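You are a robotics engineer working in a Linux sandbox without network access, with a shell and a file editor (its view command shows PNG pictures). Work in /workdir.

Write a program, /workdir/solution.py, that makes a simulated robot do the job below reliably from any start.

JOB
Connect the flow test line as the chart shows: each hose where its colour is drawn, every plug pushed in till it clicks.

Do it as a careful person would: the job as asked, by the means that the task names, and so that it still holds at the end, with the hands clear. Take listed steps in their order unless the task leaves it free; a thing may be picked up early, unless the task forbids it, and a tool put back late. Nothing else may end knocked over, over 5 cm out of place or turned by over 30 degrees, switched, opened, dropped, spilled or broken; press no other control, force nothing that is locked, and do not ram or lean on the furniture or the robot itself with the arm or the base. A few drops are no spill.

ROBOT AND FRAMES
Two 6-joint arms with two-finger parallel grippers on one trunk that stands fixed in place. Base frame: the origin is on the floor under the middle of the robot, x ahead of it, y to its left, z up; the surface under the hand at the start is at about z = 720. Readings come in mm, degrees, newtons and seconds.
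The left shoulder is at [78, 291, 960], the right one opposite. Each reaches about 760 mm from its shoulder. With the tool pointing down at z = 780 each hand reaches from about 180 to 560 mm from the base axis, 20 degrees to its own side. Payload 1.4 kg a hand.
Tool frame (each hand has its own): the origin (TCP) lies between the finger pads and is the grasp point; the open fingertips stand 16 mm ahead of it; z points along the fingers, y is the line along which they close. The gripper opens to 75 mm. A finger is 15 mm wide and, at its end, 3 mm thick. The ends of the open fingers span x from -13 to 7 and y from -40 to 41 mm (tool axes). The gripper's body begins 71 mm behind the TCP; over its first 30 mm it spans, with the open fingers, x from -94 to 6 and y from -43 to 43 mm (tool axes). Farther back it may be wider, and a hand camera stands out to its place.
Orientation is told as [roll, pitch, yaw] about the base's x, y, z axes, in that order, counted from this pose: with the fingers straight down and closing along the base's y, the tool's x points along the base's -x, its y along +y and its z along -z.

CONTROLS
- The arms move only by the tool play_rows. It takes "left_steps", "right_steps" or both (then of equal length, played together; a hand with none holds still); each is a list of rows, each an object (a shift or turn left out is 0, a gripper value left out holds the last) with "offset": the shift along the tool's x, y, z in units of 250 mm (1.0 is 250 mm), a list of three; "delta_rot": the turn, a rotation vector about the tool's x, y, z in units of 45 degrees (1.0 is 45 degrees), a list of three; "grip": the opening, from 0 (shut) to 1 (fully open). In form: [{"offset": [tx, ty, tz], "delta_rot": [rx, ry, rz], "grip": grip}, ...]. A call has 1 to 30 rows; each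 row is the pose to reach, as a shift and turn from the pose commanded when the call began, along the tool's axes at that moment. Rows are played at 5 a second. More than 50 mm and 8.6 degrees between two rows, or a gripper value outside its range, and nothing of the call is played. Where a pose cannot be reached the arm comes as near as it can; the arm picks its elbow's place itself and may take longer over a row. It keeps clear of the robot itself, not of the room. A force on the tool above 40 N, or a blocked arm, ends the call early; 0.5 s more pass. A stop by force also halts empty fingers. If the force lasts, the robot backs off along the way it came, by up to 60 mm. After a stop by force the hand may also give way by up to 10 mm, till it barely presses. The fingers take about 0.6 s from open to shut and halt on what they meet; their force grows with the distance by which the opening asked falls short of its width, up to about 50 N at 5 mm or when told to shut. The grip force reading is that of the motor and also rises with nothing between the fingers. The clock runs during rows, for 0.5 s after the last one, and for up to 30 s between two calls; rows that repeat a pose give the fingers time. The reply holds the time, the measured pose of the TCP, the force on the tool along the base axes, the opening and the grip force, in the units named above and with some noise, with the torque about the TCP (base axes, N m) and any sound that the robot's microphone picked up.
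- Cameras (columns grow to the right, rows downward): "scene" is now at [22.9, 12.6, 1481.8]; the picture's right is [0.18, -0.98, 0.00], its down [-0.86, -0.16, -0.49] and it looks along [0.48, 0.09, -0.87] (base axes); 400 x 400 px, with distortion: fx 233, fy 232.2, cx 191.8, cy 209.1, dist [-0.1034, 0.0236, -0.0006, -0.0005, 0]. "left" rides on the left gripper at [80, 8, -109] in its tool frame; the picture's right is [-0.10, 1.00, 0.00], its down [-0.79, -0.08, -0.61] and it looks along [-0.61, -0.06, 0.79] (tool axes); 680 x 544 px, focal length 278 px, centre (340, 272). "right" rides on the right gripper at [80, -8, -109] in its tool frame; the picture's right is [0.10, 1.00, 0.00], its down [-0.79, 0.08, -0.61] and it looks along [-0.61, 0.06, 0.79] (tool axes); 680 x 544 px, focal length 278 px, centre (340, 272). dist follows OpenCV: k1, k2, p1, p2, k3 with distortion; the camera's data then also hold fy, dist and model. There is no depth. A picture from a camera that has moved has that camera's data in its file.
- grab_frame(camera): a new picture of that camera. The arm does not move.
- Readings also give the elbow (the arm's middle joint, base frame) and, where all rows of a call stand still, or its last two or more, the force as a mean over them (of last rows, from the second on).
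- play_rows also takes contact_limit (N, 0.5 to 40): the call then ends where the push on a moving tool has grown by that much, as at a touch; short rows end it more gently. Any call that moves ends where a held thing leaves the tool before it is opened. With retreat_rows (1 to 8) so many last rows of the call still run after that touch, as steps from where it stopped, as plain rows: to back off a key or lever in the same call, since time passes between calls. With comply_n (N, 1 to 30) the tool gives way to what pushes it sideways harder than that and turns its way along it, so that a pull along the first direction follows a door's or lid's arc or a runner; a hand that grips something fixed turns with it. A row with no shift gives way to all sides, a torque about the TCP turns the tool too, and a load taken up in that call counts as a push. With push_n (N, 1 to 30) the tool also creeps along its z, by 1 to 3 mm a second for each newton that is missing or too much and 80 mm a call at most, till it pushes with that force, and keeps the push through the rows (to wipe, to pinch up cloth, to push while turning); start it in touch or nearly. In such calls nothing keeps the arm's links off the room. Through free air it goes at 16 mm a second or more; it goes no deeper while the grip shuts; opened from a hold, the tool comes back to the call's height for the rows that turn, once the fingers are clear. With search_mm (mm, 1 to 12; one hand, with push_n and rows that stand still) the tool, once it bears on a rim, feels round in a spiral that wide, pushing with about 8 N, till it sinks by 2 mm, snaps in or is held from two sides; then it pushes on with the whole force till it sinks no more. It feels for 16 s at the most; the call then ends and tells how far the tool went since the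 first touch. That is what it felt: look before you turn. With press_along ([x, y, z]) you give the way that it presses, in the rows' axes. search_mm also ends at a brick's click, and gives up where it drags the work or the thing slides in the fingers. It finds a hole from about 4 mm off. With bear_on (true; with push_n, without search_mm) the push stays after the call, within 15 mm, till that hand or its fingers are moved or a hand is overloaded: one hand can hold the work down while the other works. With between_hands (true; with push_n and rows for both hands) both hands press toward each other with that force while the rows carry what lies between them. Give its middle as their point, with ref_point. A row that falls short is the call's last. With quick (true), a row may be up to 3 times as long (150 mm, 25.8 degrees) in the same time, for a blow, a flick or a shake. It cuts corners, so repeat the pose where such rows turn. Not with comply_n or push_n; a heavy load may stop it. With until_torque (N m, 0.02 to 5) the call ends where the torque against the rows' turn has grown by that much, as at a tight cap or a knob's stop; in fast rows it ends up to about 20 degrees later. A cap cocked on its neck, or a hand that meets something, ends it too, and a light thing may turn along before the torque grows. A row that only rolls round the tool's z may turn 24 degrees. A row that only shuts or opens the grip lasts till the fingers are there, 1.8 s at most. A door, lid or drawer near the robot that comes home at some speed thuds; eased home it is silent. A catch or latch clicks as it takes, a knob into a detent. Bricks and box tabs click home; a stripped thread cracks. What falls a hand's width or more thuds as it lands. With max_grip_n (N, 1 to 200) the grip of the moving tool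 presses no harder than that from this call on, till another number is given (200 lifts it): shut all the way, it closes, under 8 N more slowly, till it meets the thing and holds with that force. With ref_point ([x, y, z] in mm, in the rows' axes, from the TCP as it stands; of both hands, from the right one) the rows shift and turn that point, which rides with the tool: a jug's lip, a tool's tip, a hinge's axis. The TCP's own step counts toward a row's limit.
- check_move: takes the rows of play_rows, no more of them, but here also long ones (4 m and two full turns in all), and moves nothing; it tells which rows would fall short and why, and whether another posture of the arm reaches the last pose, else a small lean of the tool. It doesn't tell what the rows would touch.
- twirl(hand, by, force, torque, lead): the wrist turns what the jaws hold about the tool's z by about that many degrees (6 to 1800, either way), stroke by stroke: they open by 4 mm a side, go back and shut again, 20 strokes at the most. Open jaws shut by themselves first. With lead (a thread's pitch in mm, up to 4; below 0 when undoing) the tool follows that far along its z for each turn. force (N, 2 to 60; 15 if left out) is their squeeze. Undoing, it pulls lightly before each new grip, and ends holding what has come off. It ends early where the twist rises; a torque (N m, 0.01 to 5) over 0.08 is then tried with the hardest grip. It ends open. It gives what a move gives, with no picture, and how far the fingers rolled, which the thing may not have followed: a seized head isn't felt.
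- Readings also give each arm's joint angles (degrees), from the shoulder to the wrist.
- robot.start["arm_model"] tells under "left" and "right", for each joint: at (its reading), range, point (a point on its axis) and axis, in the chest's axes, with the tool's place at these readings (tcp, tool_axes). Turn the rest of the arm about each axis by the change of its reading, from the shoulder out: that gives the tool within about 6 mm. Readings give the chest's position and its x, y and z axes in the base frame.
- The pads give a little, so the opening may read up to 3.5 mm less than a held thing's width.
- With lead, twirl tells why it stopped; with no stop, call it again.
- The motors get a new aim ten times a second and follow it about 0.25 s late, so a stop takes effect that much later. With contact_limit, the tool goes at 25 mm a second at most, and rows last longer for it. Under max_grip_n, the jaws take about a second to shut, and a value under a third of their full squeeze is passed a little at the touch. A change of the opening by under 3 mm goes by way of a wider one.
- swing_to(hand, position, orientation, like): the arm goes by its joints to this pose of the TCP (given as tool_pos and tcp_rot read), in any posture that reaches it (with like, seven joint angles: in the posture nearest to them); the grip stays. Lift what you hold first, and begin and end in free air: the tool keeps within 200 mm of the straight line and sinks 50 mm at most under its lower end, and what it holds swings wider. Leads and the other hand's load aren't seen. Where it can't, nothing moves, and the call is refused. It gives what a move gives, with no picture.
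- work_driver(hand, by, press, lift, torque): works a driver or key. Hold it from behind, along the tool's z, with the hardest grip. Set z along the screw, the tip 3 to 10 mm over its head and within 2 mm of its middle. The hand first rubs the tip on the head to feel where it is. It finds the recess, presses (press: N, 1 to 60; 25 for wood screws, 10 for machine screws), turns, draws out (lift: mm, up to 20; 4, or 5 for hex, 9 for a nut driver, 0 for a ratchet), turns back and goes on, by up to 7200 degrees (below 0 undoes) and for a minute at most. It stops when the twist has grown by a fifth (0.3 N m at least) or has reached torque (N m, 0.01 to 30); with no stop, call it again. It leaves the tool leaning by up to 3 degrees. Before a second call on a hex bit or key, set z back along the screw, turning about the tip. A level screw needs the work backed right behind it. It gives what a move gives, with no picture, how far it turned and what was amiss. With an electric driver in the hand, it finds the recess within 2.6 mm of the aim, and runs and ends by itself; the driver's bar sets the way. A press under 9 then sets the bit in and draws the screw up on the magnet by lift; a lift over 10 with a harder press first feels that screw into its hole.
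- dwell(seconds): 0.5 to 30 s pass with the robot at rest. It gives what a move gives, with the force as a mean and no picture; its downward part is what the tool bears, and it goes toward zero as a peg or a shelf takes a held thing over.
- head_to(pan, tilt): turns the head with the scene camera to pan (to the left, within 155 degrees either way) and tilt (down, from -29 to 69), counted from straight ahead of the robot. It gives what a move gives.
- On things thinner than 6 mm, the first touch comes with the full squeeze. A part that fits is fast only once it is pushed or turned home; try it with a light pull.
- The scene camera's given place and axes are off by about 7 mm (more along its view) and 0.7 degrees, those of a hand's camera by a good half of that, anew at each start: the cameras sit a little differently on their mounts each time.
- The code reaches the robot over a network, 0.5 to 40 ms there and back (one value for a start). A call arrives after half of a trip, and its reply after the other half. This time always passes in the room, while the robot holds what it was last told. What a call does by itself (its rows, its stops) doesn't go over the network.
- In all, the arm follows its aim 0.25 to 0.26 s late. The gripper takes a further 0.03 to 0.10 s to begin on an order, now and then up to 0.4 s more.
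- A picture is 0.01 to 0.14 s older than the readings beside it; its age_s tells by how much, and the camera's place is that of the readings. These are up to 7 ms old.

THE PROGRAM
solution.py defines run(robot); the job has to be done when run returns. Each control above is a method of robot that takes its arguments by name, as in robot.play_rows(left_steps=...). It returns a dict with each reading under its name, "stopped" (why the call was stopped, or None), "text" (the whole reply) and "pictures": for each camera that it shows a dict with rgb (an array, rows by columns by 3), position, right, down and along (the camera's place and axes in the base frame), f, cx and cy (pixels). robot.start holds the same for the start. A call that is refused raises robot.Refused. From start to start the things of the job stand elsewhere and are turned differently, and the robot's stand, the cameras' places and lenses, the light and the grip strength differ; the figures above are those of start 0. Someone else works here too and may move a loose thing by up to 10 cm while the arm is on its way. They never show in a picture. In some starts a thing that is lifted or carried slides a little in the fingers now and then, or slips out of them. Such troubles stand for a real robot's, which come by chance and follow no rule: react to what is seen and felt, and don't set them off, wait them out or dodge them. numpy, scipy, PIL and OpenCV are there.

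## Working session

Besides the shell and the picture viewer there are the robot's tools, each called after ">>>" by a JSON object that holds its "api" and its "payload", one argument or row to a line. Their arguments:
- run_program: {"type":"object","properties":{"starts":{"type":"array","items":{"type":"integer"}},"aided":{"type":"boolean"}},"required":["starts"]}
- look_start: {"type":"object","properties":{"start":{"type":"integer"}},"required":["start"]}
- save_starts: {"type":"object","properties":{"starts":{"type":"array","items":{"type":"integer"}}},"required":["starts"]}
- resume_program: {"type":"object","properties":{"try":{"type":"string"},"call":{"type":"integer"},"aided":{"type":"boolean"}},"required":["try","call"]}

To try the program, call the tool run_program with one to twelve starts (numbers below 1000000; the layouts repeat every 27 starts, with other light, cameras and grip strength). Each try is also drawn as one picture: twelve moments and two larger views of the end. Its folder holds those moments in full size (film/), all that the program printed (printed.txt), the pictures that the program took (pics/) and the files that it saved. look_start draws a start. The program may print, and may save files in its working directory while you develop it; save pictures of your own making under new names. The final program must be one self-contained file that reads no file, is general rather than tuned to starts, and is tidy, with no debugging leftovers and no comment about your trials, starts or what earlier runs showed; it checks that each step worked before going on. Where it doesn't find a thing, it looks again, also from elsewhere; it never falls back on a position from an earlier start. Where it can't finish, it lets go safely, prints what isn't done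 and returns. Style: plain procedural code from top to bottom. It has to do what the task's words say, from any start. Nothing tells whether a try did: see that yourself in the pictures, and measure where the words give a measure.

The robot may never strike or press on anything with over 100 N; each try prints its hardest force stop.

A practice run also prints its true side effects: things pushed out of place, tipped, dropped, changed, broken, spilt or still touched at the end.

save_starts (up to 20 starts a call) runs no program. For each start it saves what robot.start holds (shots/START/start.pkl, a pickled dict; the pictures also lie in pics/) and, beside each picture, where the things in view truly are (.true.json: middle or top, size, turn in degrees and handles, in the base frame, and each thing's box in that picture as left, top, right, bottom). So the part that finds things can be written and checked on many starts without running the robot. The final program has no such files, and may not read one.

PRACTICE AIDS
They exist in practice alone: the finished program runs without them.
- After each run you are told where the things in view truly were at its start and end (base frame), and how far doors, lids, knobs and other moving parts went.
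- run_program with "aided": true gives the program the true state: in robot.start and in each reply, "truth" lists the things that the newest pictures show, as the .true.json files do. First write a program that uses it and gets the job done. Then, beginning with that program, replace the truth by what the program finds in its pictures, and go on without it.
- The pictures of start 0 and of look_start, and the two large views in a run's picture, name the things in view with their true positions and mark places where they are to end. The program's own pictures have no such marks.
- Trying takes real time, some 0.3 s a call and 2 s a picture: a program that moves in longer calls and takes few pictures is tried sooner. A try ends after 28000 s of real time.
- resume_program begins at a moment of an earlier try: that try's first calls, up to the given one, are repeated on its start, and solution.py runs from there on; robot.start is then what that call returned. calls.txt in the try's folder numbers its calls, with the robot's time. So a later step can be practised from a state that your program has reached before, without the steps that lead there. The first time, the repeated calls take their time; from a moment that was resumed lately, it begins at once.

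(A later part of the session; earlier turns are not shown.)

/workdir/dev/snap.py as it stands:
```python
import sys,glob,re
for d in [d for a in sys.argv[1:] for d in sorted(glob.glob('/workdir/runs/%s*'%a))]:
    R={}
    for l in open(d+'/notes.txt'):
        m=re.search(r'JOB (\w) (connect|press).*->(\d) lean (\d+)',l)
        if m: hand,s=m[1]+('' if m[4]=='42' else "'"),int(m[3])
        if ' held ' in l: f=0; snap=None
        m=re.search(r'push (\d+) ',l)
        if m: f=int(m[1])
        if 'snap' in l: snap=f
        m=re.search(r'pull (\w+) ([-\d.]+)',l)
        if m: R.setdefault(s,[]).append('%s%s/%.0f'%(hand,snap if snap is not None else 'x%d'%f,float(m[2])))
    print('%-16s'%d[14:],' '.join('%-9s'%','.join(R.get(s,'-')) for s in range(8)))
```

```bash
cd /workdir && cat dev/p3_arm.py && cat dev/dbg.py
```

```text
# ---------------------------------------------------------------- the arms

JOINTS = [0, 1, 3, 4, 5, 6]  # of the seven angles that are read, those that move
STIFFNESS = np.array([80.0, 80.0, 80.0, 10.0, 10.0, 10.0])  # N m per radian
FRICTION = np.array([0.25, 0.85, 0.5, 0.4, 0.3, 0.35])  # degrees by which a joint trails its aim
BASE_PLAY = 0.15  # degrees to either side in the first joint's gear


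def cross_matrix(v):
    return np.array([[0, -v[2], v[1]], [v[2], 0, -v[0]], [-v[1], v[0], 0]])


def read_pose(arm, joints):
    """The tool's pose in the base frame at these motor angles, and its change per degree of each."""
    pose, axes, points = arm["chest"], [], []
    for axis, point, angle in zip(arm["axes"], arm["points"], np.radians(joints - arm["rest"])):
        axes.append(pose[:3, :3] @ axis)
        points.append(carry(pose, point))
        skew = cross_matrix(axis)
        swing = np.eye(3) + np.sin(angle) * skew + (1 - np.cos(angle)) * skew @ skew
        pose = pose @ frame(swing, point - swing @ point)
    pose = pose @ arm["tool"]
    return pose, np.hstack([np.radians(np.cross(axes, pose[:3, 3] - points)), axes]).T


def true_pose(arm, joints=None):
    """The tool's pose in the bench frame, corrected by what the pictures have shown so far."""
    joints = arm["joints"] if joints is None else joints
    return nudged(read_pose(arm, joints + arm["error"][6:])[0], arm["error"][:6])


def between(start, end):
    """The shift and turn that nudge one pose into another."""
    return np.concatenate([end[:3, 3] - start[:3, 3], turn_vector(end[:3, :3] @ start[:3, :3].T)])


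def solve_joints(arm, target, joints):
    """The joint angles near the given ones that bring the tool to a bench pose; None if out of reach."""
    for _ in range(30):
        miss = between(true_pose(arm, joints), target)
        if np.abs(miss).max() < 0.02:
            return joints
        rates = read_pose(arm, joints)[1]
        step = np.linalg.solve(rates.T @ rates + 1e-3 * np.eye(6), rates.T @ miss)
        joints = np.clip(joints + step / max(1.0, np.abs(step).max() / 20), *arm["limits"])
    return None


def new_arm(start, hand):
    """An arm's model and state; its error is the shift and turn to the bench frame, then the joints' offsets."""
    model = start["arm_model"][hand]
    axes = np.array(model["axis"])[JOINTS]
    square = Rotation.from_matrix([np.transpose(start["chest axes"]), np.transpose(model["tool_axes"])]).as_matrix()
    arm = {"hand": hand, "chest": frame(square[0], start["chest position"]), "tool": frame(square[1], model["tcp"]),
           "axes": axes / np.linalg.norm(axes, axis=1, keepdims=True), "points": np.array(model["point"])[JOINTS],
           "rest": np.array(model["at"])[JOINTS], "limits": (np.array(model["range"])[JOINTS] + (1.5, -1.5)).T,
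           "error": np.zeros(12), "doubt": np.diag(np.repeat([150.0, 1.0, 2.5], [3, 3, 6]) ** 2),
           "way": np.zeros(6), "trim": np.zeros(6), "play": 0.0, "aim": None, "landmarks": [], "balance": 1.0}
    arm["motors"] = arm["seen at"] = arm["rest"]
    arm["mount"] = np.linalg.inv(arm["chest"] @ arm["tool"]) @ make_view(start["pictures"][hand])["read"]
    take_readings(arm, start)
    return arm


def take_readings(arm, reply):
    """Note the fingers' gap and the joint angles, refined by the tool's pose as it is read."""
    hand = arm["hand"]
    motors = np.array(reply[hand + "_joint angles"])[JOINTS]
    axes = Rotation.from_euler("xyz", reply[hand + "_tcp_rot"], degrees=True).as_matrix() @ TOOL_DOWN
    pose, rates = read_pose(arm, motors)
    weights = np.repeat([0.3, 1.0], 3)
    miss = between(pose, frame(axes, reply[hand + "_tool_pos"])) * weights
    motors += np.linalg.lstsq(np.vstack([rates * weights[:, None], np.eye(6)]), np.append(miss, np.zeros(6)), None)[0]
    arm["play"] = np.clip(arm["play"] - (motors[0] - arm["motors"][0]), -BASE_PLAY, BASE_PLAY)
    arm["motors"], arm["joints"] = motors, motors + np.eye(6)[0] * arm["play"]
    arm["gap"] = reply[hand + "_finger_gap"]


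def learn_error(arm, tool):
    """Take a seen tool pose into the estimate of the bench's place and the joints' offsets."""
    travel = min(np.linalg.norm(arm["joints"] - arm["seen at"]) / 40, 1.0)
    arm["doubt"] += np.diag(np.repeat([0.5 + travel, 0.1 + 0.3 * travel, 0.1 * travel], [3, 3, 6]) ** 2)
    effect = np.hstack([np.eye(6), read_pose(arm, arm["joints"])[1]])
    noise = np.diag(np.repeat([0.1, 0.05], 3) ** 2)
    gain = arm["doubt"] @ effect.T @ np.linalg.inv(effect @ arm["doubt"] @ effect.T + noise)
    for _ in range(2):
        arm["error"] = arm["error"] + gain @ between(true_pose(arm), tool)
    arm["doubt"] = arm["doubt"] - gain @ effect @ arm["doubt"]
    arm["seen at"] = arm["joints"]


def reset_aim(cell, arm):
    """Make the commanded pose known again by sending the arm to where it is."""
    pose = read_pose(arm, np.clip(arm["motors"], *arm["limits"]))[0]
    angles = Rotation.from_matrix(pose[:3, :3] @ TOOL_DOWN).as_euler("xyz", degrees=True)
    arm["aim"], arm["trim"] = pose, np.zeros(6)
    try:
        take_readings(arm, cell["robot"].swing_to(hand=arm["hand"], position=pose[:3, 3].tolist(),
                                                  orientation=angles.tolist()))
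        arm["aim lost"] = False
    except cell["robot"].Refused:
        arm["aim lost"] = True


def play_poses(cell, arm, poses, gap=None):
    """Command these poses (base frame), one a row. False if the call was stopped."""
    for begin in range(0, len(poses), 30):
        steps = [np.linalg.inv(arm["aim"]) @ pose for pose in poses[begin:begin + 30]]
        rows = [{"offset": (step[:3, 3] / 250).tolist(), "delta_rot": (turn_vector(step[:3, :3]) / 45).tolist(),
                 **({} if gap is None else {"grip": min(float(gap) / 75, 1.0)})} for step in steps]
        try:
            reply = cell["robot"].play_rows(**{arm["hand"] + "_steps": rows})
        except cell["robot"].Refused:
            reset_aim(cell, arm)
            return False
        take_readings(arm, reply)
        cell["clicked"] |= any(sound in str(reply.get("heard")) for sound in ("snap", "click"))
        cell["popped"] |= "pop" in str(reply.get("heard"))
        arm["aim"] = poses[begin + len(rows) - 1]
        if reply["stopped"] or "short" in reply["text"]:
            reset_aim(cell, arm)
            return False
    return True


def play(cell, arm, aims, gap=None):
    """Send the motors through these joint angles. False if the call was stopped."""
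    poses, last = [], arm["aim"]
    for joints in aims:
        change = between(last, read_pose(arm, joints)[0])
        count = int(max(np.linalg.norm(change[:3]) / 48, np.linalg.norm(change[3:]) / 8.3)) + 1
        poses += [nudged(last, change * (k + 1) / count) for k in range(count)]
        last = poses[-1]
    return play_poses(cell, arm, poses, gap)


def joint_path(arm, poses, speed):
    """Joint angles, one set a row, along straight lines through the poses; None if out of reach."""
    path, joints, here = [], arm["joints"], true_pose(arm)
    for pose in poses:
        change = between(here, pose)
        count = int(max(np.linalg.norm(change[:3]) * 5 / speed, np.linalg.norm(change[3:]) / min(speed / 8, 7))) + 1
        for k in range(count):
            joints = solve_joints(arm, nudged(here, change * (k + 1) / count), joints)
            if joints is None:
                return None
            path.append(joints)
        here = pose
    return path


def follow(cell, arm, path, gap=None):
    """Drive along a joint path, leading each joint by its friction. False if the arm did not get there."""
    if arm["aim lost"]:
        reset_aim(cell, arm)
    aims, farthest, way = [], arm["joints"], arm["way"]
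    for joints in path:
        way = np.where(np.abs(joints - farthest) > 0.1, np.sign(joints - farthest), way)
        farthest = np.where((joints - farthest) * way > 0, joints, farthest)
        aims.append(joints + way * (FRICTION + np.eye(6)[0] * BASE_PLAY) + arm["trim"])
    arm["way"] = way
    if not play(cell, arm, aims, gap):
        return False
    if np.abs(path[-1] - arm["joints"]).max() > 3:
        reset_aim(cell, arm)
        return False
    return True


def move(cell, arm, poses, speed=180.0, gap=None):
    """Take the tool through bench poses at a speed in mm a second. False if it did not get there."""
    path = joint_path(arm, poses, speed)
    arm["trim"] = np.zeros(6)
    return path is not None and follow(cell, arm, path + path[-1:], gap)


def creep(cell, arm, poses, speed=25.0):
    """A short, exact move; what it misses its end by trims the next one. False if it did not get there."""
    path = joint_path(arm, poses, speed)
    if path is None or not follow(cell, arm, path):
        return False
    arm["trim"] = np.clip(arm["trim"] + 0.5 * (path[-1] - arm["joints"]), -1.5, 1.5)
    return True


def set_gap(cell, arm, gap):
    """Open or shut the fingers with the arm's aim left as it is."""
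    return play_poses(cell, arm, [arm["aim"]] * 2, gap) or play_poses(cell, arm, [arm["aim"]] * 2, gap)


def pressing(arm, joints, point, force):
    """The aim at which the arm, held at these joints, exerts a force (N) at a bench point and no torque."""
    lever = (point - true_pose(arm, joints)[:3, 3]) / 1000
    rates = read_pose(arm, joints)[1]
    torques = np.degrees(rates[:3]).T @ force / 1000 + rates[3:].T @ np.cross(lever, force)
    return np.clip(joints + np.degrees(torques / STIFFNESS), *arm["limits"])


def look(cell, arm):
    """A picture by this hand's camera, placed in the bench frame by the landmarks where they are seen."""
    view = make_view(cell["robot"].grab_frame(camera=arm["hand"])["pictures"][arm["hand"]])
    view["camera"] = true_pose(arm) @ arm["mount"]
    view["hidden"] = finger_mask(view, arm["mount"], arm["gap"])
    camera = place_camera(view, arm["landmarks"], view["camera"])
    view["placed"] = camera is not None
    if view["placed"]:
        view["camera"] = camera
        learn_error(arm, camera @ np.linalg.inv(arm["mount"]))
    add_colours(view, arm["balance"])
    add_evidence(view)
    return view


import pickle, traceback
LOG=[]; NOTES=open('notes.txt','w'); SPY=[None]
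def note(*a):
    if a[0]=='RESULT' and not a[1]: RES[-1]+='!'
    if a[0]=='!!': RES.extend('<%s>'%w for w in ('pop','left the tool','thud','force') if w in a[2])
    if a[0]=='  pull' and not a[1]: RES[-1]+='~'
    with np.printoptions(precision=1,suppress=True,linewidth=200):
        print('%5.0f'%SPY[0].clock,*[(np.round(x,2).tolist() if isinstance(x,(float,list)) else x) for x in a],file=NOTES,flush=True)
class Spy:
    def __init__(s,r): s.r=r; s.start=r.start; s.Refused=r.Refused; s.truth=None; s.last=None; s.clock=0; s.n=0
    def __getattr__(s,n):
        def f(**k):
            s.n+=1
            try: r=getattr(s.r,n)(**k)
            except s.Refused as e: note('!! refused',n,str(e)); raise
            if n=='grab_frame': s.truth=r.get('truth')
            else: s.last=r; s.clock=r.get('clock',s.clock)
            x=[l for l in r['text'].split('\n') if not l.startswith(('clock','left_','right_','chest','head pan','left joints','right joints','stops so'))]
            if x and n!='grab_frame': note('!!',n,'; '.join(x))
            return r
        return f
_look,_follow,_do_job,_choose,_run,_see=look,follow,do_job,choose_job,run,see_held
def look(cell,arm):
    pre=true_pose(arm); v=_look(cell,arm); tag=traceback.extract_stack()[-2].name
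    note('pic',len(LOG),tag,arm['hand'],v.get('dbg'),between(pre,true_pose(arm))[:3])
    LOG.append((tag,{k:(cv2.imencode('.png',v[k].astype(np.uint8))[1] if k=='rgb' else v[k]) for k in ('rgb','camera','f','centre','placed')},arm['mount'],arm['gap'],arm['balance'],cell['robot'].truth)); return v
MOVES=[]; STATES=[]; HELD=[]
def follow(cell,arm,path,gap=None):
    q0=arm['joints']; w0=arm['way']; ok=_follow(cell,arm,path,gap); st=traceback.extract_stack()
    MOVES.append((st[-2].name,st[-3].name,arm['hand'],q0,np.array(path),w0,arm['way'],arm['trim'],arm['joints'],arm['motors']))
    if not ok: note('!! follow failed',st[-3].name,path[-1]-arm['joints'])
    return ok
def choose_job(cell,loose,things):
    STATES.append(pickle.dumps((len(LOG),{k:v for k,v in cell.items() if k!='robot'},loose,things)))
    job=_choose(cell,loose,things)
    note('SCENE',len(STATES)-1,'call',SPY[0].n,'seated',tuple(sorted(cell['seated'])),' '.join('%s%s(%d,%d,%d;%d,%d)'%(e['colour'][0],'' if e['seen'] else '?',*e['plug'][:3,3],*heading2(e['plug'])) for e in loose))
    return job
def see_held(cell,arm,colour,held):
    r=_see(cell,arm,colour,held); HELD.append((len(LOG)-1,colour,held,r))
    if r is not None and cell['robot'].truth:
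        Q=true_pose(arm)@r; g=[t for t in sum([l[5] for l in LOG],[]) if t['name']=='guard sleeve'][0]['centre']; o=np.array([g[0]-31,g[1]-302.5,760])
        t=min([t for t in cell['robot'].truth if 'hose plug' in t['name']],key=lambda t:np.linalg.norm(t['centre']-o-Q[:3,3]),default=None)
        if t: note('   vs truth',Q[:3,3]-(t['centre']-o),heading2(Q)[1]-(t['tilt']-90))
    return r
def describe(job):
    G=job['grip']; return '%s %s %s (%d,%d,%d;%d)->%s lean %d cost %.1f/%.1f gap %d entry %d,%d h %d'%(job['arm']['hand'][0].upper(),job['task'],job['colour'],*job['hold'][:3,3],heading2(job['hold'])[0],job['socket'] if job['socket'] is not None else '(%d,%d;%d)'%(*job['spot'][:2,3],heading2(job['spot'])[0]),round(np.degrees(np.arcsin(-G[2,0]))),job['cost'],job['total'],job['gap'],*job['entry'][:2],job['height'])+(' flip' if G[1,1]<0 else '')
def heading2(p): return heading(p),np.degrees(np.arcsin(np.clip(p[2,0],-1,1)))
def do_job(cell,job):
    note('JOB',describe(job)); RES.append('%s%s'%(job['colour'][0],job['task'][0].upper() if job['socket'] is None else job['socket'])); return _do_job(cell,job)
RES=[]
def run(robot):
    SPY[0]=Spy(robot)
    try: _run(SPY[0])
    finally: pickle.dump((LOG,MOVES,STATES,HELD),open('log.pkl','wb')); print(' '.join(RES))
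```

>>> {"api": "run_program", "payload": {
  "starts": [78,45,63,35,205,202,53,123456],
  "aided": true
}}

```text
start 78: the program ran to its end; ended at 752 s after 587 calls; force stops 1, the hardest at 40 N; side effects: none; picture: runs/020_start78/film.png
truly, at the start (base frame, mm): red hose middle [297.0, 138.0, 724.0]; red hose plug middle [400.0, 156.0, 727.0], turned -95.0 degrees; red hose plug middle [394.0, 101.0, 727.0], turned -96.0 degrees; yellow hose middle [258.0, -83.0, 724.0]; yellow hose plug middle [362.0, -69.0, 727.0], turned -98.0 degrees; yellow hose plug middle [354.0, -124.0, 727.0], turned -98.0 degrees; blue hose middle [210.0, 146.0, 725.0]; blue hose plug middle [308.0, 182.0, 727.0], turned -85.0 degrees; blue hose plug middle [312.0, 126.0, 728.0], turned -87.0 degrees; green hose middle [250.0, 30.0, 724.0]; green hose plug middle [354.0, 38.0, 727.0], turned -101.0 degrees; green hose plug middle [343.0, -17.0, 727.0], turned -101.0 degrees; valve knob middle [295.0, 365.0, 730.0], turned -90.0 degrees; rotameter head middle [385.0, 390.0, 737.0], turned -90.0 degrees; guard sleeve middle [495.0, 380.0, 785.0], turned -90.0 degrees; seal hood middle [295.0, 520.0, 730.0], turned -90.0 degrees
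truly, at the end (base frame, mm): red hose middle [358.0, 175.0, 739.0]; red hose plug middle [451.0, 254.0, 759.0], turned -87.0 degrees; red hose plug middle [451.0, 99.0, 759.0], turned -91.0 degrees; yellow hose middle [369.0, 124.0, 752.0]; yellow hose plug middle [451.0, 57.0, 759.0], turned -95.0 degrees; yellow hose plug middle [451.0, 193.0, 760.0], turned -87.0 degrees; blue hose middle [369.0, 82.0, 746.0]; blue hose plug middle [451.0, 6.0, 759.0], turned -96.0 degrees; blue hose plug middle [451.0, 149.0, 759.0], turned -87.0 degrees; green hose middle [361.0, -76.0, 743.0]; green hose plug middle [451.0, -105.0, 759.0], turned -89.0 degrees; green hose plug middle [452.0, -40.0, 759.0], turned -88.0 degrees; rotameter head middle [385.0, 390.0, 737.0], turned -90.0 degrees; valve knob middle [295.0, 365.0, 730.0], turned -90.0 degrees; guard sleeve middle [495.0, 380.0, 785.0], turned -90.0 degrees; seal hood middle [295.0, 520.0, 730.0], turned -90.0 degrees
r0 r3 b2 b5 y4 y1 <force>! y1 gL g6 gD gD gD gD g7! gD g7! g7! gD gL <left the tool>! g7! gD g7! g7

start 45: the program ran to its end; ended at 481 s after 363 calls; force stops 0; side effects: none; picture: runs/020_start45/film.png
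truly, at the start (base frame, mm): red hose middle [268.0, 149.0, 724.0]; red hose plug middle [372.0, 152.0, 727.0], turned -104.0 degrees; red hose plug middle [359.0, 98.0, 727.0], turned -104.0 degrees; yellow hose middle [234.0, -107.0, 724.0]; yellow hose plug middle [331.0, -69.0, 727.0], turned -84.0 degrees; yellow hose plug middle [337.0, -124.0, 727.0], turned -84.0 degrees; blue hose middle [318.0, 239.0, 724.0]; blue hose plug middle [419.0, 263.0, 727.0], turned -92.0 degrees; blue hose plug middle [417.0, 207.0, 727.0], turned -92.0 degrees; green hose middle [312.0, 11.0, 724.0]; green hose plug middle [417.0, 18.0, 727.0], turned -102.0 degrees; green hose plug middle [405.0, -37.0, 727.0], turned -102.0 degrees; valve knob middle [295.0, 365.0, 730.0], turned -90.0 degrees; rotameter head middle [385.0, 390.0, 737.0], turned -90.0 degrees; guard sleeve middle [495.0, 380.0, 785.0], turned -90.0 degrees; poppet middle [475.0, -285.0, 731.0], turned -90.0 degrees
truly, at the end (base frame, mm): red hose middle [358.0, 177.0, 744.0]; red hose plug middle [452.0, 255.0, 760.0], turned -89.0 degrees; red hose plug middle [452.0, 99.0, 759.0], turned -90.0 degrees; yellow hose middle [382.0, 144.0, 748.0]; yellow hose plug middle [452.0, 193.0, 760.0], turned -90.0 degrees; yellow hose plug middle [451.0, 56.0, 760.0], turned -94.0 degrees; blue hose middle [372.0, 83.0, 743.0]; blue hose plug middle [451.0, 6.0, 759.0], turned -97.0 degrees; blue hose plug middle [452.0, 149.0, 760.0], turned -88.0 degrees; green hose middle [360.0, -75.0, 746.0]; green hose plug middle [452.0, -105.0, 760.0], turned -91.0 degrees; green hose plug middle [452.0, -40.0, 760.0], turned -90.0 degrees; rotameter head middle [385.0, 390.0, 737.0], turned -90.0 degrees; valve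 knob middle [295.0, 365.0, 730.0], turned -90.0 degrees; guard sleeve middle [495.0, 380.0, 785.0], turned -90.0 degrees; seal hood middle [295.0, 520.0, 730.0], turned -90.0 degrees
g6 g7 b2 b5 r0 rD r3 yL y4 yD yD y1

start 63: the program ran to its end; ended at 579 s after 449 calls; force stops 1, the hardest at 40 N; side effects: none; picture: runs/020_start63/film.png
truly, at the start (base frame, mm): red hose middle [315.0, 149.0, 724.0]; red hose plug middle [419.0, 154.0, 727.0], turned -103.0 degrees; red hose plug middle [406.0, 99.0, 727.0], turned -103.0 degrees; yellow hose middle [312.0, -61.0, 724.0]; yellow hose plug middle [416.0, -58.0, 727.0], turned -104.0 degrees; yellow hose plug middle [403.0, -112.0, 727.0], turned -104.0 degrees; blue hose middle [255.0, 257.0, 724.0]; blue hose plug middle [358.0, 239.0, 727.0], turned -116.0 degrees; blue hose plug middle [334.0, 188.0, 727.0], turned -115.0 degrees; green hose middle [288.0, 32.0, 724.0]; green hose plug middle [393.0, 40.0, 727.0], turned -101.0 degrees; green hose plug middle [382.0, -15.0, 727.0], turned -101.0 degrees; valve knob middle [295.0, 365.0, 730.0], turned -90.0 degrees; rotameter head middle [385.0, 390.0, 737.0], turned -90.0 degrees; guard sleeve middle [495.0, 380.0, 785.0], turned -90.0 degrees; poppet middle [475.0, -285.0, 731.0], turned -90.0 degrees
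truly, at the end (base frame, mm): red hose middle [357.0, 170.0, 746.0]; red hose plug middle [451.0, 253.0, 759.0], turned -85.0 degrees; red hose plug middle [452.0, 99.0, 760.0], turned -91.0 degrees; yellow hose middle [372.0, 120.0, 745.0]; yellow hose plug middle [451.0, 56.0, 760.0], turned -94.0 degrees; yellow hose plug middle [451.0, 193.0, 759.0], turned -87.0 degrees; blue hose middle [364.0, 90.0, 758.0]; blue hose plug middle [451.0, 5.0, 759.0], turned -93.0 degrees; blue hose plug middle [452.0, 150.0, 760.0], turned -90.0 degrees; green hose middle [360.0, -80.0, 745.0]; green hose plug middle [452.0, -105.0, 760.0], turned -90.0 degrees; green hose plug middle [451.0, -41.0, 760.0], turned -87.0 degrees; valve knob middle [295.0, 365.0, 730.0], turned -90.0 degrees; rotameter head middle [385.0, 390.0, 737.0], turned -90.0 degrees; seal hood middle [295.0, 520.0, 730.0], turned -90.0 degrees; guard sleeve middle [495.0, 380.0, 785.0], turned -90.0 degrees
r0 r3 <force>! r3 y4 y1 g6 g7! gD g7! g7 bL b2 b5! bD bD b5

start 35: the program ran to its end; ended at 422 s after 326 calls; force stops 0; side effects: none; picture: runs/020_start35/film.png
truly, at the start (base frame, mm): red hose middle [314.0, 108.0, 724.0]; red hose plug middle [405.0, 157.0, 727.0], turned -78.0 degrees; red hose plug middle [417.0, 102.0, 727.0], turned -78.0 degrees; yellow hose middle [311.0, -77.0, 724.0]; yellow hose plug middle [411.0, -49.0, 727.0], turned -90.0 degrees; yellow hose plug middle [411.0, -105.0, 727.0], turned -90.0 degrees; blue hose middle [321.0, 258.0, 724.0]; blue hose plug middle [425.0, 265.0, 727.0], turned -102.0 degrees; blue hose plug middle [414.0, 210.0, 727.0], turned -102.0 degrees; green hose middle [366.0, -1.0, 724.0]; green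 hose plug middle [458.0, 48.0, 727.0], turned -78.0 degrees; green hose plug middle [470.0, -7.0, 727.0], turned -77.0 degrees; valve knob middle [345.0, 365.0, 730.0], turned -90.0 degrees; rotameter head middle [435.0, 390.0, 737.0], turned -90.0 degrees; guard sleeve middle [545.0, 380.0, 785.0], turned -90.0 degrees; seal hood middle [345.0, 520.0, 730.0], turned -90.0 degrees
truly, at the end (base frame, mm): red hose middle [408.0, 177.0, 740.0]; red hose plug middle [501.0, 254.0, 760.0], turned -88.0 degrees; red hose plug middle [501.0, 100.0, 759.0], turned -92.0 degrees; yellow hose middle [421.0, 124.0, 753.0]; yellow hose plug middle [502.0, 56.0, 760.0], turned -92.0 degrees; yellow hose plug middle [501.0, 193.0, 761.0], turned -87.0 degrees; blue hose middle [407.0, 73.0, 743.0]; blue hose plug middle [501.0, 150.0, 760.0], turned -89.0 degrees; blue hose plug middle [502.0, 4.0, 760.0], turned -90.0 degrees; green hose middle [410.0, -71.0, 746.0]; green hose plug middle [502.0, -104.0, 760.0], turned -92.0 degrees; green hose plug middle [502.0, -40.0, 760.0], turned -89.0 degrees; valve knob middle [345.0, 365.0, 730.0], turned -90.0 degrees; seal hood middle [345.0, 520.0, 730.0], turned -90.0 degrees; rotameter head middle [435.0, 390.0, 737.0], turned -90.0 degrees; guard sleeve middle [545.0, 380.0, 785.0], turned -90.0 degrees
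r3 r0 g6 g7 b2 bD bD b5 y4 y1

start 205: the program ran to its end; ended at 643 s after 477 calls; force stops 0; side effects: none; picture: runs/020_start205/film.png
truly, at the start (base frame, mm): red hose middle [245.0, 133.0, 726.0]; red hose plug middle [346.0, 144.0, 728.0], turned -101.0 degrees; red hose plug middle [343.0, 104.0, 728.0], turned -92.0 degrees; yellow hose middle [309.0, -101.0, 724.0]; yellow hose plug middle [405.0, -60.0, 727.0], turned -82.0 degrees; yellow hose plug middle [413.0, -116.0, 727.0], turned -82.0 degrees; blue hose middle [267.0, 209.0, 724.0]; blue hose plug middle [363.0, 250.0, 727.0], turned -82.0 degrees; blue hose plug middle [370.0, 195.0, 727.0], turned -82.0 degrees; green hose middle [304.0, 105.0, 724.0]; green hose plug middle [411.0, 92.0, 727.0], turned -113.0 degrees; green hose plug middle [382.0, 36.0, 727.0], turned -113.0 degrees; valve knob middle [295.0, 365.0, 730.0], turned -90.0 degrees; rotameter head middle [385.0, 390.0, 737.0], turned -90.0 degrees; guard sleeve middle [495.0, 380.0, 785.0], turned -90.0 degrees; poppet middle [475.0, -285.0, 731.0], turned -90.0 degrees
truly, at the end (base frame, mm): red hose middle [371.0, 176.0, 749.0]; red hose plug middle [451.0, 100.0, 759.0], turned -94.0 degrees; red hose plug middle [450.0, 254.0, 760.0], turned -86.0 degrees; yellow hose middle [358.0, 105.0, 749.0]; yellow hose plug middle [452.0, 193.0, 760.0], turned -88.0 degrees; yellow hose plug middle [451.0, 55.0, 759.0], turned -89.0 degrees; blue hose middle [378.0, 97.0, 746.0]; blue hose plug middle [451.0, 5.0, 759.0], turned -95.0 degrees; blue hose plug middle [452.0, 149.0, 760.0], turned -88.0 degrees; green hose middle [353.0, -67.0, 740.0]; green hose plug middle [451.0, -40.0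, 759.0], turned -91.0 degrees; green hose plug middle [451.0, -105.0, 759.0], turned -91.0 degrees; rotameter head middle [385.0, 390.0, 737.0], turned -90.0 degrees; valve knob middle [295.0, 365.0, 730.0], turned -90.0 degrees; seal hood middle [295.0, 520.0, 730.0], turned -90.0 degrees; guard sleeve middle [495.0, 380.0, 785.0], turned -90.0 degrees
g6 g7! gD g7 b2 b5 r3 rD r0 yD y4 y1! y1! yD yD yD yD yL y1

start 202: the program ran to its end; ended at 411 s after 313 calls; force stops 0; side effects: none; picture: runs/020_start202/film.png
truly, at the start (base frame, mm): red hose middle [255.0, 68.0, 724.0]; red hose plug middle [352.0, 105.0, 727.0], turned -85.0 degrees; red hose plug middle [357.0, 49.0, 727.0], turned -85.0 degrees; yellow hose middle [285.0, -146.0, 724.0]; yellow hose plug middle [383.0, -111.0, 727.0], turned -86.0 degrees; yellow hose plug middle [388.0, -167.0, 727.0], turned -86.0 degrees; blue hose middle [264.0, 162.0, 724.0]; blue hose plug middle [354.0, 216.0, 727.0], turned -75.0 degrees; blue hose plug middle [368.0, 162.0, 727.0], turned -75.0 degrees; green hose middle [301.0, -10.0, 724.0]; green hose plug middle [405.0, 1.0, 727.0], turned -100.0 degrees; green hose plug middle [395.0, -54.0, 727.0], turned -99.0 degrees; valve knob middle [295.0, 315.0, 730.0], turned -90.0 degrees; rotameter head middle [385.0, 340.0, 737.0], turned -90.0 degrees; guard sleeve middle [495.0, 330.0, 785.0], turned -90.0 degrees; poppet middle [475.0, -335.0, 731.0], turned -90.0 degrees
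truly, at the end (base frame, mm): red hose middle [357.0, 122.0, 746.0]; red hose plug middle [452.0, 204.0, 760.0], turned -88.0 degrees; red hose plug middle [452.0, 49.0, 760.0], turned -91.0 degrees; yellow hose middle [371.0, 71.0, 744.0]; yellow hose plug middle [451.0, 6.0, 759.0], turned -93.0 degrees; yellow hose plug middle [452.0, 143.0, 760.0], turned -88.0 degrees; blue hose middle [364.0, 40.0, 758.0]; blue hose plug middle [452.0, -46.0, 760.0], turned -92.0 degrees; blue hose plug middle [452.0, 100.0, 761.0], turned -90.0 degrees; green hose middle [360.0, -127.0, 747.0]; green hose plug middle [452.0, -155.0, 760.0], turned -90.0 degrees; green hose plug middle [452.0, -90.0, 760.0], turned -90.0 degrees; seal hood middle [295.0, 470.0, 730.0], turned -90.0 degrees; rotameter head middle [385.0, 340.0, 737.0], turned -90.0 degrees; valve knob middle [295.0, 315.0, 730.0], turned -90.0 degrees; float rest middle [300.0, 545.0, 732.0], turned -90.0 degrees
r3 r0 y4 y1 g6 gD g7 b2 b5

start 53: the program ran to its end; ended at 443 s after 340 calls; force stops 0; side effects: none; picture: runs/020_start53/film.png
truly, at the start (base frame, mm): red hose middle [301.0, 150.0, 724.0]; red hose plug middle [405.0, 143.0, 727.0], turned -109.0 degrees; red hose plug middle [387.0, 91.0, 727.0], turned -109.0 degrees; yellow hose middle [247.0, -39.0, 724.0]; yellow hose plug middle [347.0, -71.0, 727.0], turned -123.0 degrees; yellow hose plug middle [316.0, -118.0, 727.0], turned -123.0 degrees; blue hose middle [321.0, 250.0, 724.0]; blue hose plug middle [425.0, 264.0, 727.0], turned -98.0 degrees; blue hose plug middle [417.0, 209.0, 727.0], turned -98.0 degrees; green hose middle [301.0, 52.0, 724.0]; green hose plug middle [405.0, 39.0,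 727.0], turned -112.0 degrees; green hose plug middle [384.0, -12.0, 727.0], turned -112.0 degrees; valve knob middle [295.0, 365.0, 730.0], turned -90.0 degrees; rotameter head middle [385.0, 390.0, 737.0], turned -90.0 degrees; guard sleeve middle [495.0, 380.0, 785.0], turned -90.0 degrees; seal hood middle [295.0, 520.0, 730.0], turned -90.0 degrees
truly, at the end (base frame, mm): red hose middle [360.0, 162.0, 745.0]; red hose plug middle [451.0, 254.0, 759.0], turned -87.0 degrees; red hose plug middle [451.0, 99.0, 759.0], turned -90.0 degrees; yellow hose middle [373.0, 130.0, 752.0]; yellow hose plug middle [451.0, 56.0, 760.0], turned -93.0 degrees; yellow hose plug middle [452.0, 193.0, 760.0], turned -87.0 degrees; blue hose middle [371.0, 85.0, 746.0]; blue hose plug middle [452.0, 5.0, 760.0], turned -94.0 degrees; blue hose plug middle [451.0, 148.0, 760.0], turned -86.0 degrees; green hose middle [360.0, -79.0, 744.0]; green hose plug middle [452.0, -105.0, 759.0], turned -91.0 degrees; green hose plug middle [452.0, -41.0, 760.0], turned -88.0 degrees; valve knob middle [295.0, 365.0, 730.0], turned -90.0 degrees; rotameter head middle [385.0, 390.0, 737.0], turned -90.0 degrees; seal hood middle [295.0, 520.0, 730.0], turned -90.0 degrees; guard sleeve middle [495.0, 380.0, 785.0], turned -90.0 degrees
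g6 g7 b2 b5 r3 rD rL r0 y4 y1

start 123456: the program ran to its end; ended at 407 s after 322 calls; force stops 0; side effects: none; picture: runs/020_start123456/film.png
truly, at the start (base frame, mm): red hose middle [299.0, 7.0, 724.0]; red hose plug middle [393.0, 52.0, 727.0], turned -80.0 degrees; red hose plug middle [403.0, -3.0, 727.0], turned -80.0 degrees; yellow hose middle [286.0, -216.0, 724.0]; yellow hose plug middle [366.0, -150.0, 727.0], turned -66.0 degrees; yellow hose plug middle [389.0, -201.0, 727.0], turned -66.0 degrees; blue hose middle [367.0, 152.0, 724.0]; blue hose plug middle [471.0, 158.0, 727.0], turned -102.0 degrees; blue hose plug middle [459.0, 103.0, 727.0], turned -102.0 degrees; green hose middle [299.0, -77.0, 724.0]; green hose plug middle [398.0, -43.0, 727.0], turned -86.0 degrees; green hose plug middle [401.0, -99.0, 727.0], turned -86.0 degrees; seal hood middle [345.0, 420.0, 730.0], turned -90.0 degrees; float rest middle [350.0, 495.0, 732.0], turned -90.0 degrees; rotameter foot middle [460.0, 496.0, 745.0], turned -90.0 degrees; valve knob middle [345.0, 265.0, 730.0], turned -90.0 degrees
truly, at the end (base frame, mm): red hose middle [407.0, 77.0, 746.0]; red hose plug middle [501.0, 155.0, 760.0], turned -89.0 degrees; red hose plug middle [501.0, -1.0, 760.0], turned -91.0 degrees; yellow hose middle [421.0, 23.0, 748.0]; yellow hose plug middle [501.0, -44.0, 759.0], turned -92.0 degrees; yellow hose plug middle [502.0, 94.0, 760.0], turned -89.0 degrees; blue hose middle [422.0, -19.0, 744.0]; blue hose plug middle [501.0, -95.0, 760.0], turned -93.0 degrees; blue hose plug middle [502.0, 49.0, 760.0], turned -88.0 degrees; green hose middle [411.0, -178.0, 746.0]; green hose plug middle [502.0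, -205.0, 760.0], turned -90.0 degrees; green hose plug middle [502.0, -140.0, 760.0], turned -89.0 degrees; seal hood middle [345.0, 420.0, 730.0], turned -90.0 degrees; valve knob middle [345.0, 265.0, 730.0], turned -90.0 degrees; rotameter head middle [435.0, 290.0, 737.0], turned -90.0 degrees; rotameter foot middle [460.0, 496.0, 745.0], turned -90.0 degrees
b2 b5 r0 r3 y4 y1 g6 gD g7
```

```bash
cd /workdir && for s in 78 63; do echo == $s; grep -n -B22 -A10 'force' runs/020_start$s/notes.txt | cut -c1-230 | head -60; done; python3 dev/snap.py 020
```

```text
== 78
124-  236   line -6 [-7.2 -0.4 -1. ]
125-  237   line -4.5 [-4.1  1.3  0.9]
126-  238   line -3 [-4.3 -1.4 -0.6]
127-  238   line -2 [-2.2 -0.1 -1.1]
128-  239   line -1 [-0.8  1.1  0.7]
129-  240   in 0 [0.3 0.3 0.6]
130-  240   in 3 [ 2.7 -0.  -0.4]
131-  241   in 6 [ 3.1  0.1 -0.5]
132-  243   push 13 [ 6.4 -0.8  0.9]
133-  245   push 25 [ 7.4 -0.3  0.5]
134-  249 !! play_rows heard: snap
135-  249   push 30 [12.4 -0.4  0.8]
136-  250   pull True 12.37 [10.6  1.1 -0.3]
137-  253 RESULT True
138-  255 pic 41 look_down right (41, 40, 0.08) [ 0.4  0.4 -0. ]
139-  257 pic 42 look_over right (35, 35, 0.07) [-1.1 -0.3 -0.4]
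140-  260 pic 43 look_over left (34, 33, 0.08) [0.3 0.5 0.1]
141-  260 SCENE 5 call 198 seated (0, 2, 3, 4, 5) y(-104,-182,-32;-57,-3) g(-121,-93,-32;-10,0) g(-110,-38,-32;-10,0)
142-  263 JOB L connect yellow (-104,-182,-32;-57)->1 lean 46 cost 0.5/-6.7 gap 28 entry 0,0 h 54
143-  266 pic 44 check_hold left (12, 12, 0.07) [ 0.2  1.3 -2.2]
144-  266 hover [0.96] [ 1.2 -2.1 -1.  -1.3 -0.9  0.8]
145-  269 down [-0.4  0.1 -0.4  0.2  0.1 -0.3]
146:  270 !! play_rows stopped in row 2 (left hand): the force on the tool passed its limit at 40 N (the readings are from after the stop); the commanded pose is now the measured one
147-  270 !! follow failed pick_up [-0.   0.3 -0.2 -0.1  0.   0.1]
148-  272 RESULT False
149-  276 pic 45 look_down left (41, 39, 0.1) [-0.  -0.5  1.1]
150-  278 pic 46 look_over left (27, 27, 0.17) [ 0.5  0.5 -1. ]
151-  281 pic 47 look_over right (30, 30, 0.07) [-0.4  0.4 -0.6]
152-  281 SCENE 6 call 213 seated (0, 2, 3, 4, 5) y(-104,-181,-31;-57,-3) g(-110,-38,-32;-10,0) g(-121,-93,-32;-11,-1)
153-  284 JOB L connect yellow (-104,-181,-31;-57)->1 lean 46 cost 2.9/-4.3 gap 28 entry 0,0 h 65
154-  288 pic 48 check_hold left (13, 12, 0.05) [-0.3  0.2 -0.3]
155-  288 hover [0.87] [ 0.5 -1.4 -1.  -0.7 -0.5  0.2]
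156-  290 down [ 0.2 -0.1  0.8 -0.1 -0.   0.2]
== 63
22-   58 pic 15 see_held left (32, 31, 0.09) [-0.  -1.2  0.5]
23-   58 held [ 0.1 -0.1  0.9  0.   0.6  0.2] [0.75]
24-   58    vs truth [ 0.5 -0.1  0.8] -2.15
25-   61 pic 16 enter_socket left (25, 24, 0.07) [-0.5  0.1 -0.4]
26-   62   line -6 [-6.2 -0.3 -0.3]
27-   63   in 0 [ 0.3  0.6 -1.3]
28-   64   in 3 [ 1.9 -0.  -0.4]
29-   65   in 6 [ 2.8 -0.  -0.8]
30-   66   push 13 [5.1 0.2 1.4]
31-   69   push 25 [4.6 0.3 0.5]
32-   72 !! play_rows heard: snap
33-   72   push 30 [10.7 -0.5  1.5]
34-   74   pull True 10.65 [ 9.3 -0.8 -0.3]
35-   76 RESULT True
36-   79 pic 17 look_down left (51, 51, 0.08) [-0.1  1.3 -0.6]
37-   81 pic 18 look_over left (46, 46, 0.08) [-0.8 -0.5 -0.3]
38-   84 pic 19 look_over right (44, 44, 0.09) [-0.5 -0.1  0.1]
39-   84 SCENE 1 call 66 seated (0,) r(-72,48,-32;-37,0) y(-48,-134,-31;-14,-1) y(-61,-188,-31;-15,-1) g(-83,-91,-32;-11,0) g(-71,-36,-32;-11,-1) b(-130,112,-33;-23,-2) b(-105,161,-32;-25,2)
40-   89 JOB L connect red (-72,48,-32;-37)->3 lean 46 cost 0.3/-7.8 gap 28 entry 0,0 h 49
41-   91 pic 20 check_hold left (28, 28, 0.1) [1.9 0.2 0.8]
42-   91 hover [0.98] [ 0.5 -0.9  0.3 -0.1 -0.  -1.4]
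43-   94 down [ 0.9 -0.6  0.8 -0.4 -0.1  0.1]
44:   95 !! play_rows stopped in row 2 (left hand): the force on the tool passed its limit at 40 N (the readings are from after the stop); the commanded pose is now the measured one
45-   96 !! follow failed pick_up [ 0.  -0.1  0.5 -0.5  0.1  0.2]
46-   98 RESULT False
47-  100 pic 21 look_down left (49, 49, 0.07) [-2.  -1.5 -0.8]
48-  102 pic 22 look_over left (43, 43, 0.08) [ 1.1  1.1 -0.2]
49-  105 pic 23 look_over right (38, 38, 0.09) [ 0.4 -0.2 -0.3]
50-  105 SCENE 2 call 81 seated (0,) r(-71,48,-32;-38,0) y(-62,-188,-31;-15,-2) y(-48,-134,-31;-15,-3) g(-82,-91,-32;-11,0) g(-71,-36,-32;-11,-2) b(-129,111,-33;-25,1) b(-105,161,-33;-27,1)
51-  112 JOB L connect red (-71,48,-32;-38)->3 lean 46 cost 2.7/-5.4 gap 28 entry 0,0 h 35
52-  115 pic 24 check_hold left (25, 25, 0.11) [0.9 0.8 0.8]
53-  115 hover [0.96] [ 0.5 -1.   0.  -0.1 -0.  -1.3]
54-  117 down [-5.2  1.5 -2.2  0.3  0.7 -0.1]
020_start123456  L'25/10   R'25/13   L'25/11   L'25/10   R'25/11   R'25/10   R'25/12   R'25/10  
020_start202     L'25/10   L'25/12   L'25/11   L'25/12   R'25/11   L'25/10   R'25/11   R'25/11  
020_start205     L'30/12   L'25/11   L'25/11   L'30/12   R'25/3    L'25/11   L'25/9    R'25/10  
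020_start35      L'25/10   L'25/10   L'25/12   L'25/10   L'25/10   L'25/11   R'25/10   R'25/11  
020_start45      L'25/11   L'25/13   L'25/11   L'25/9    L'25/12   L'25/10   R'25/14   R'25/9   
020_start53      L'25/12   L'25/14   L'25/9    L'25/13   L'25/8    L'25/9    R'25/12   R'25/10  
020_start63      L'25/11   L'25/11   L'25/11   L'25/12   L'25/8    L'25/8    R'13/10   R'25/4   
020_start78      L'25/11   L'25/13   R'25/13   L'25/13   R'25/12   L'30/3    R'25/11   R'25/10  
```

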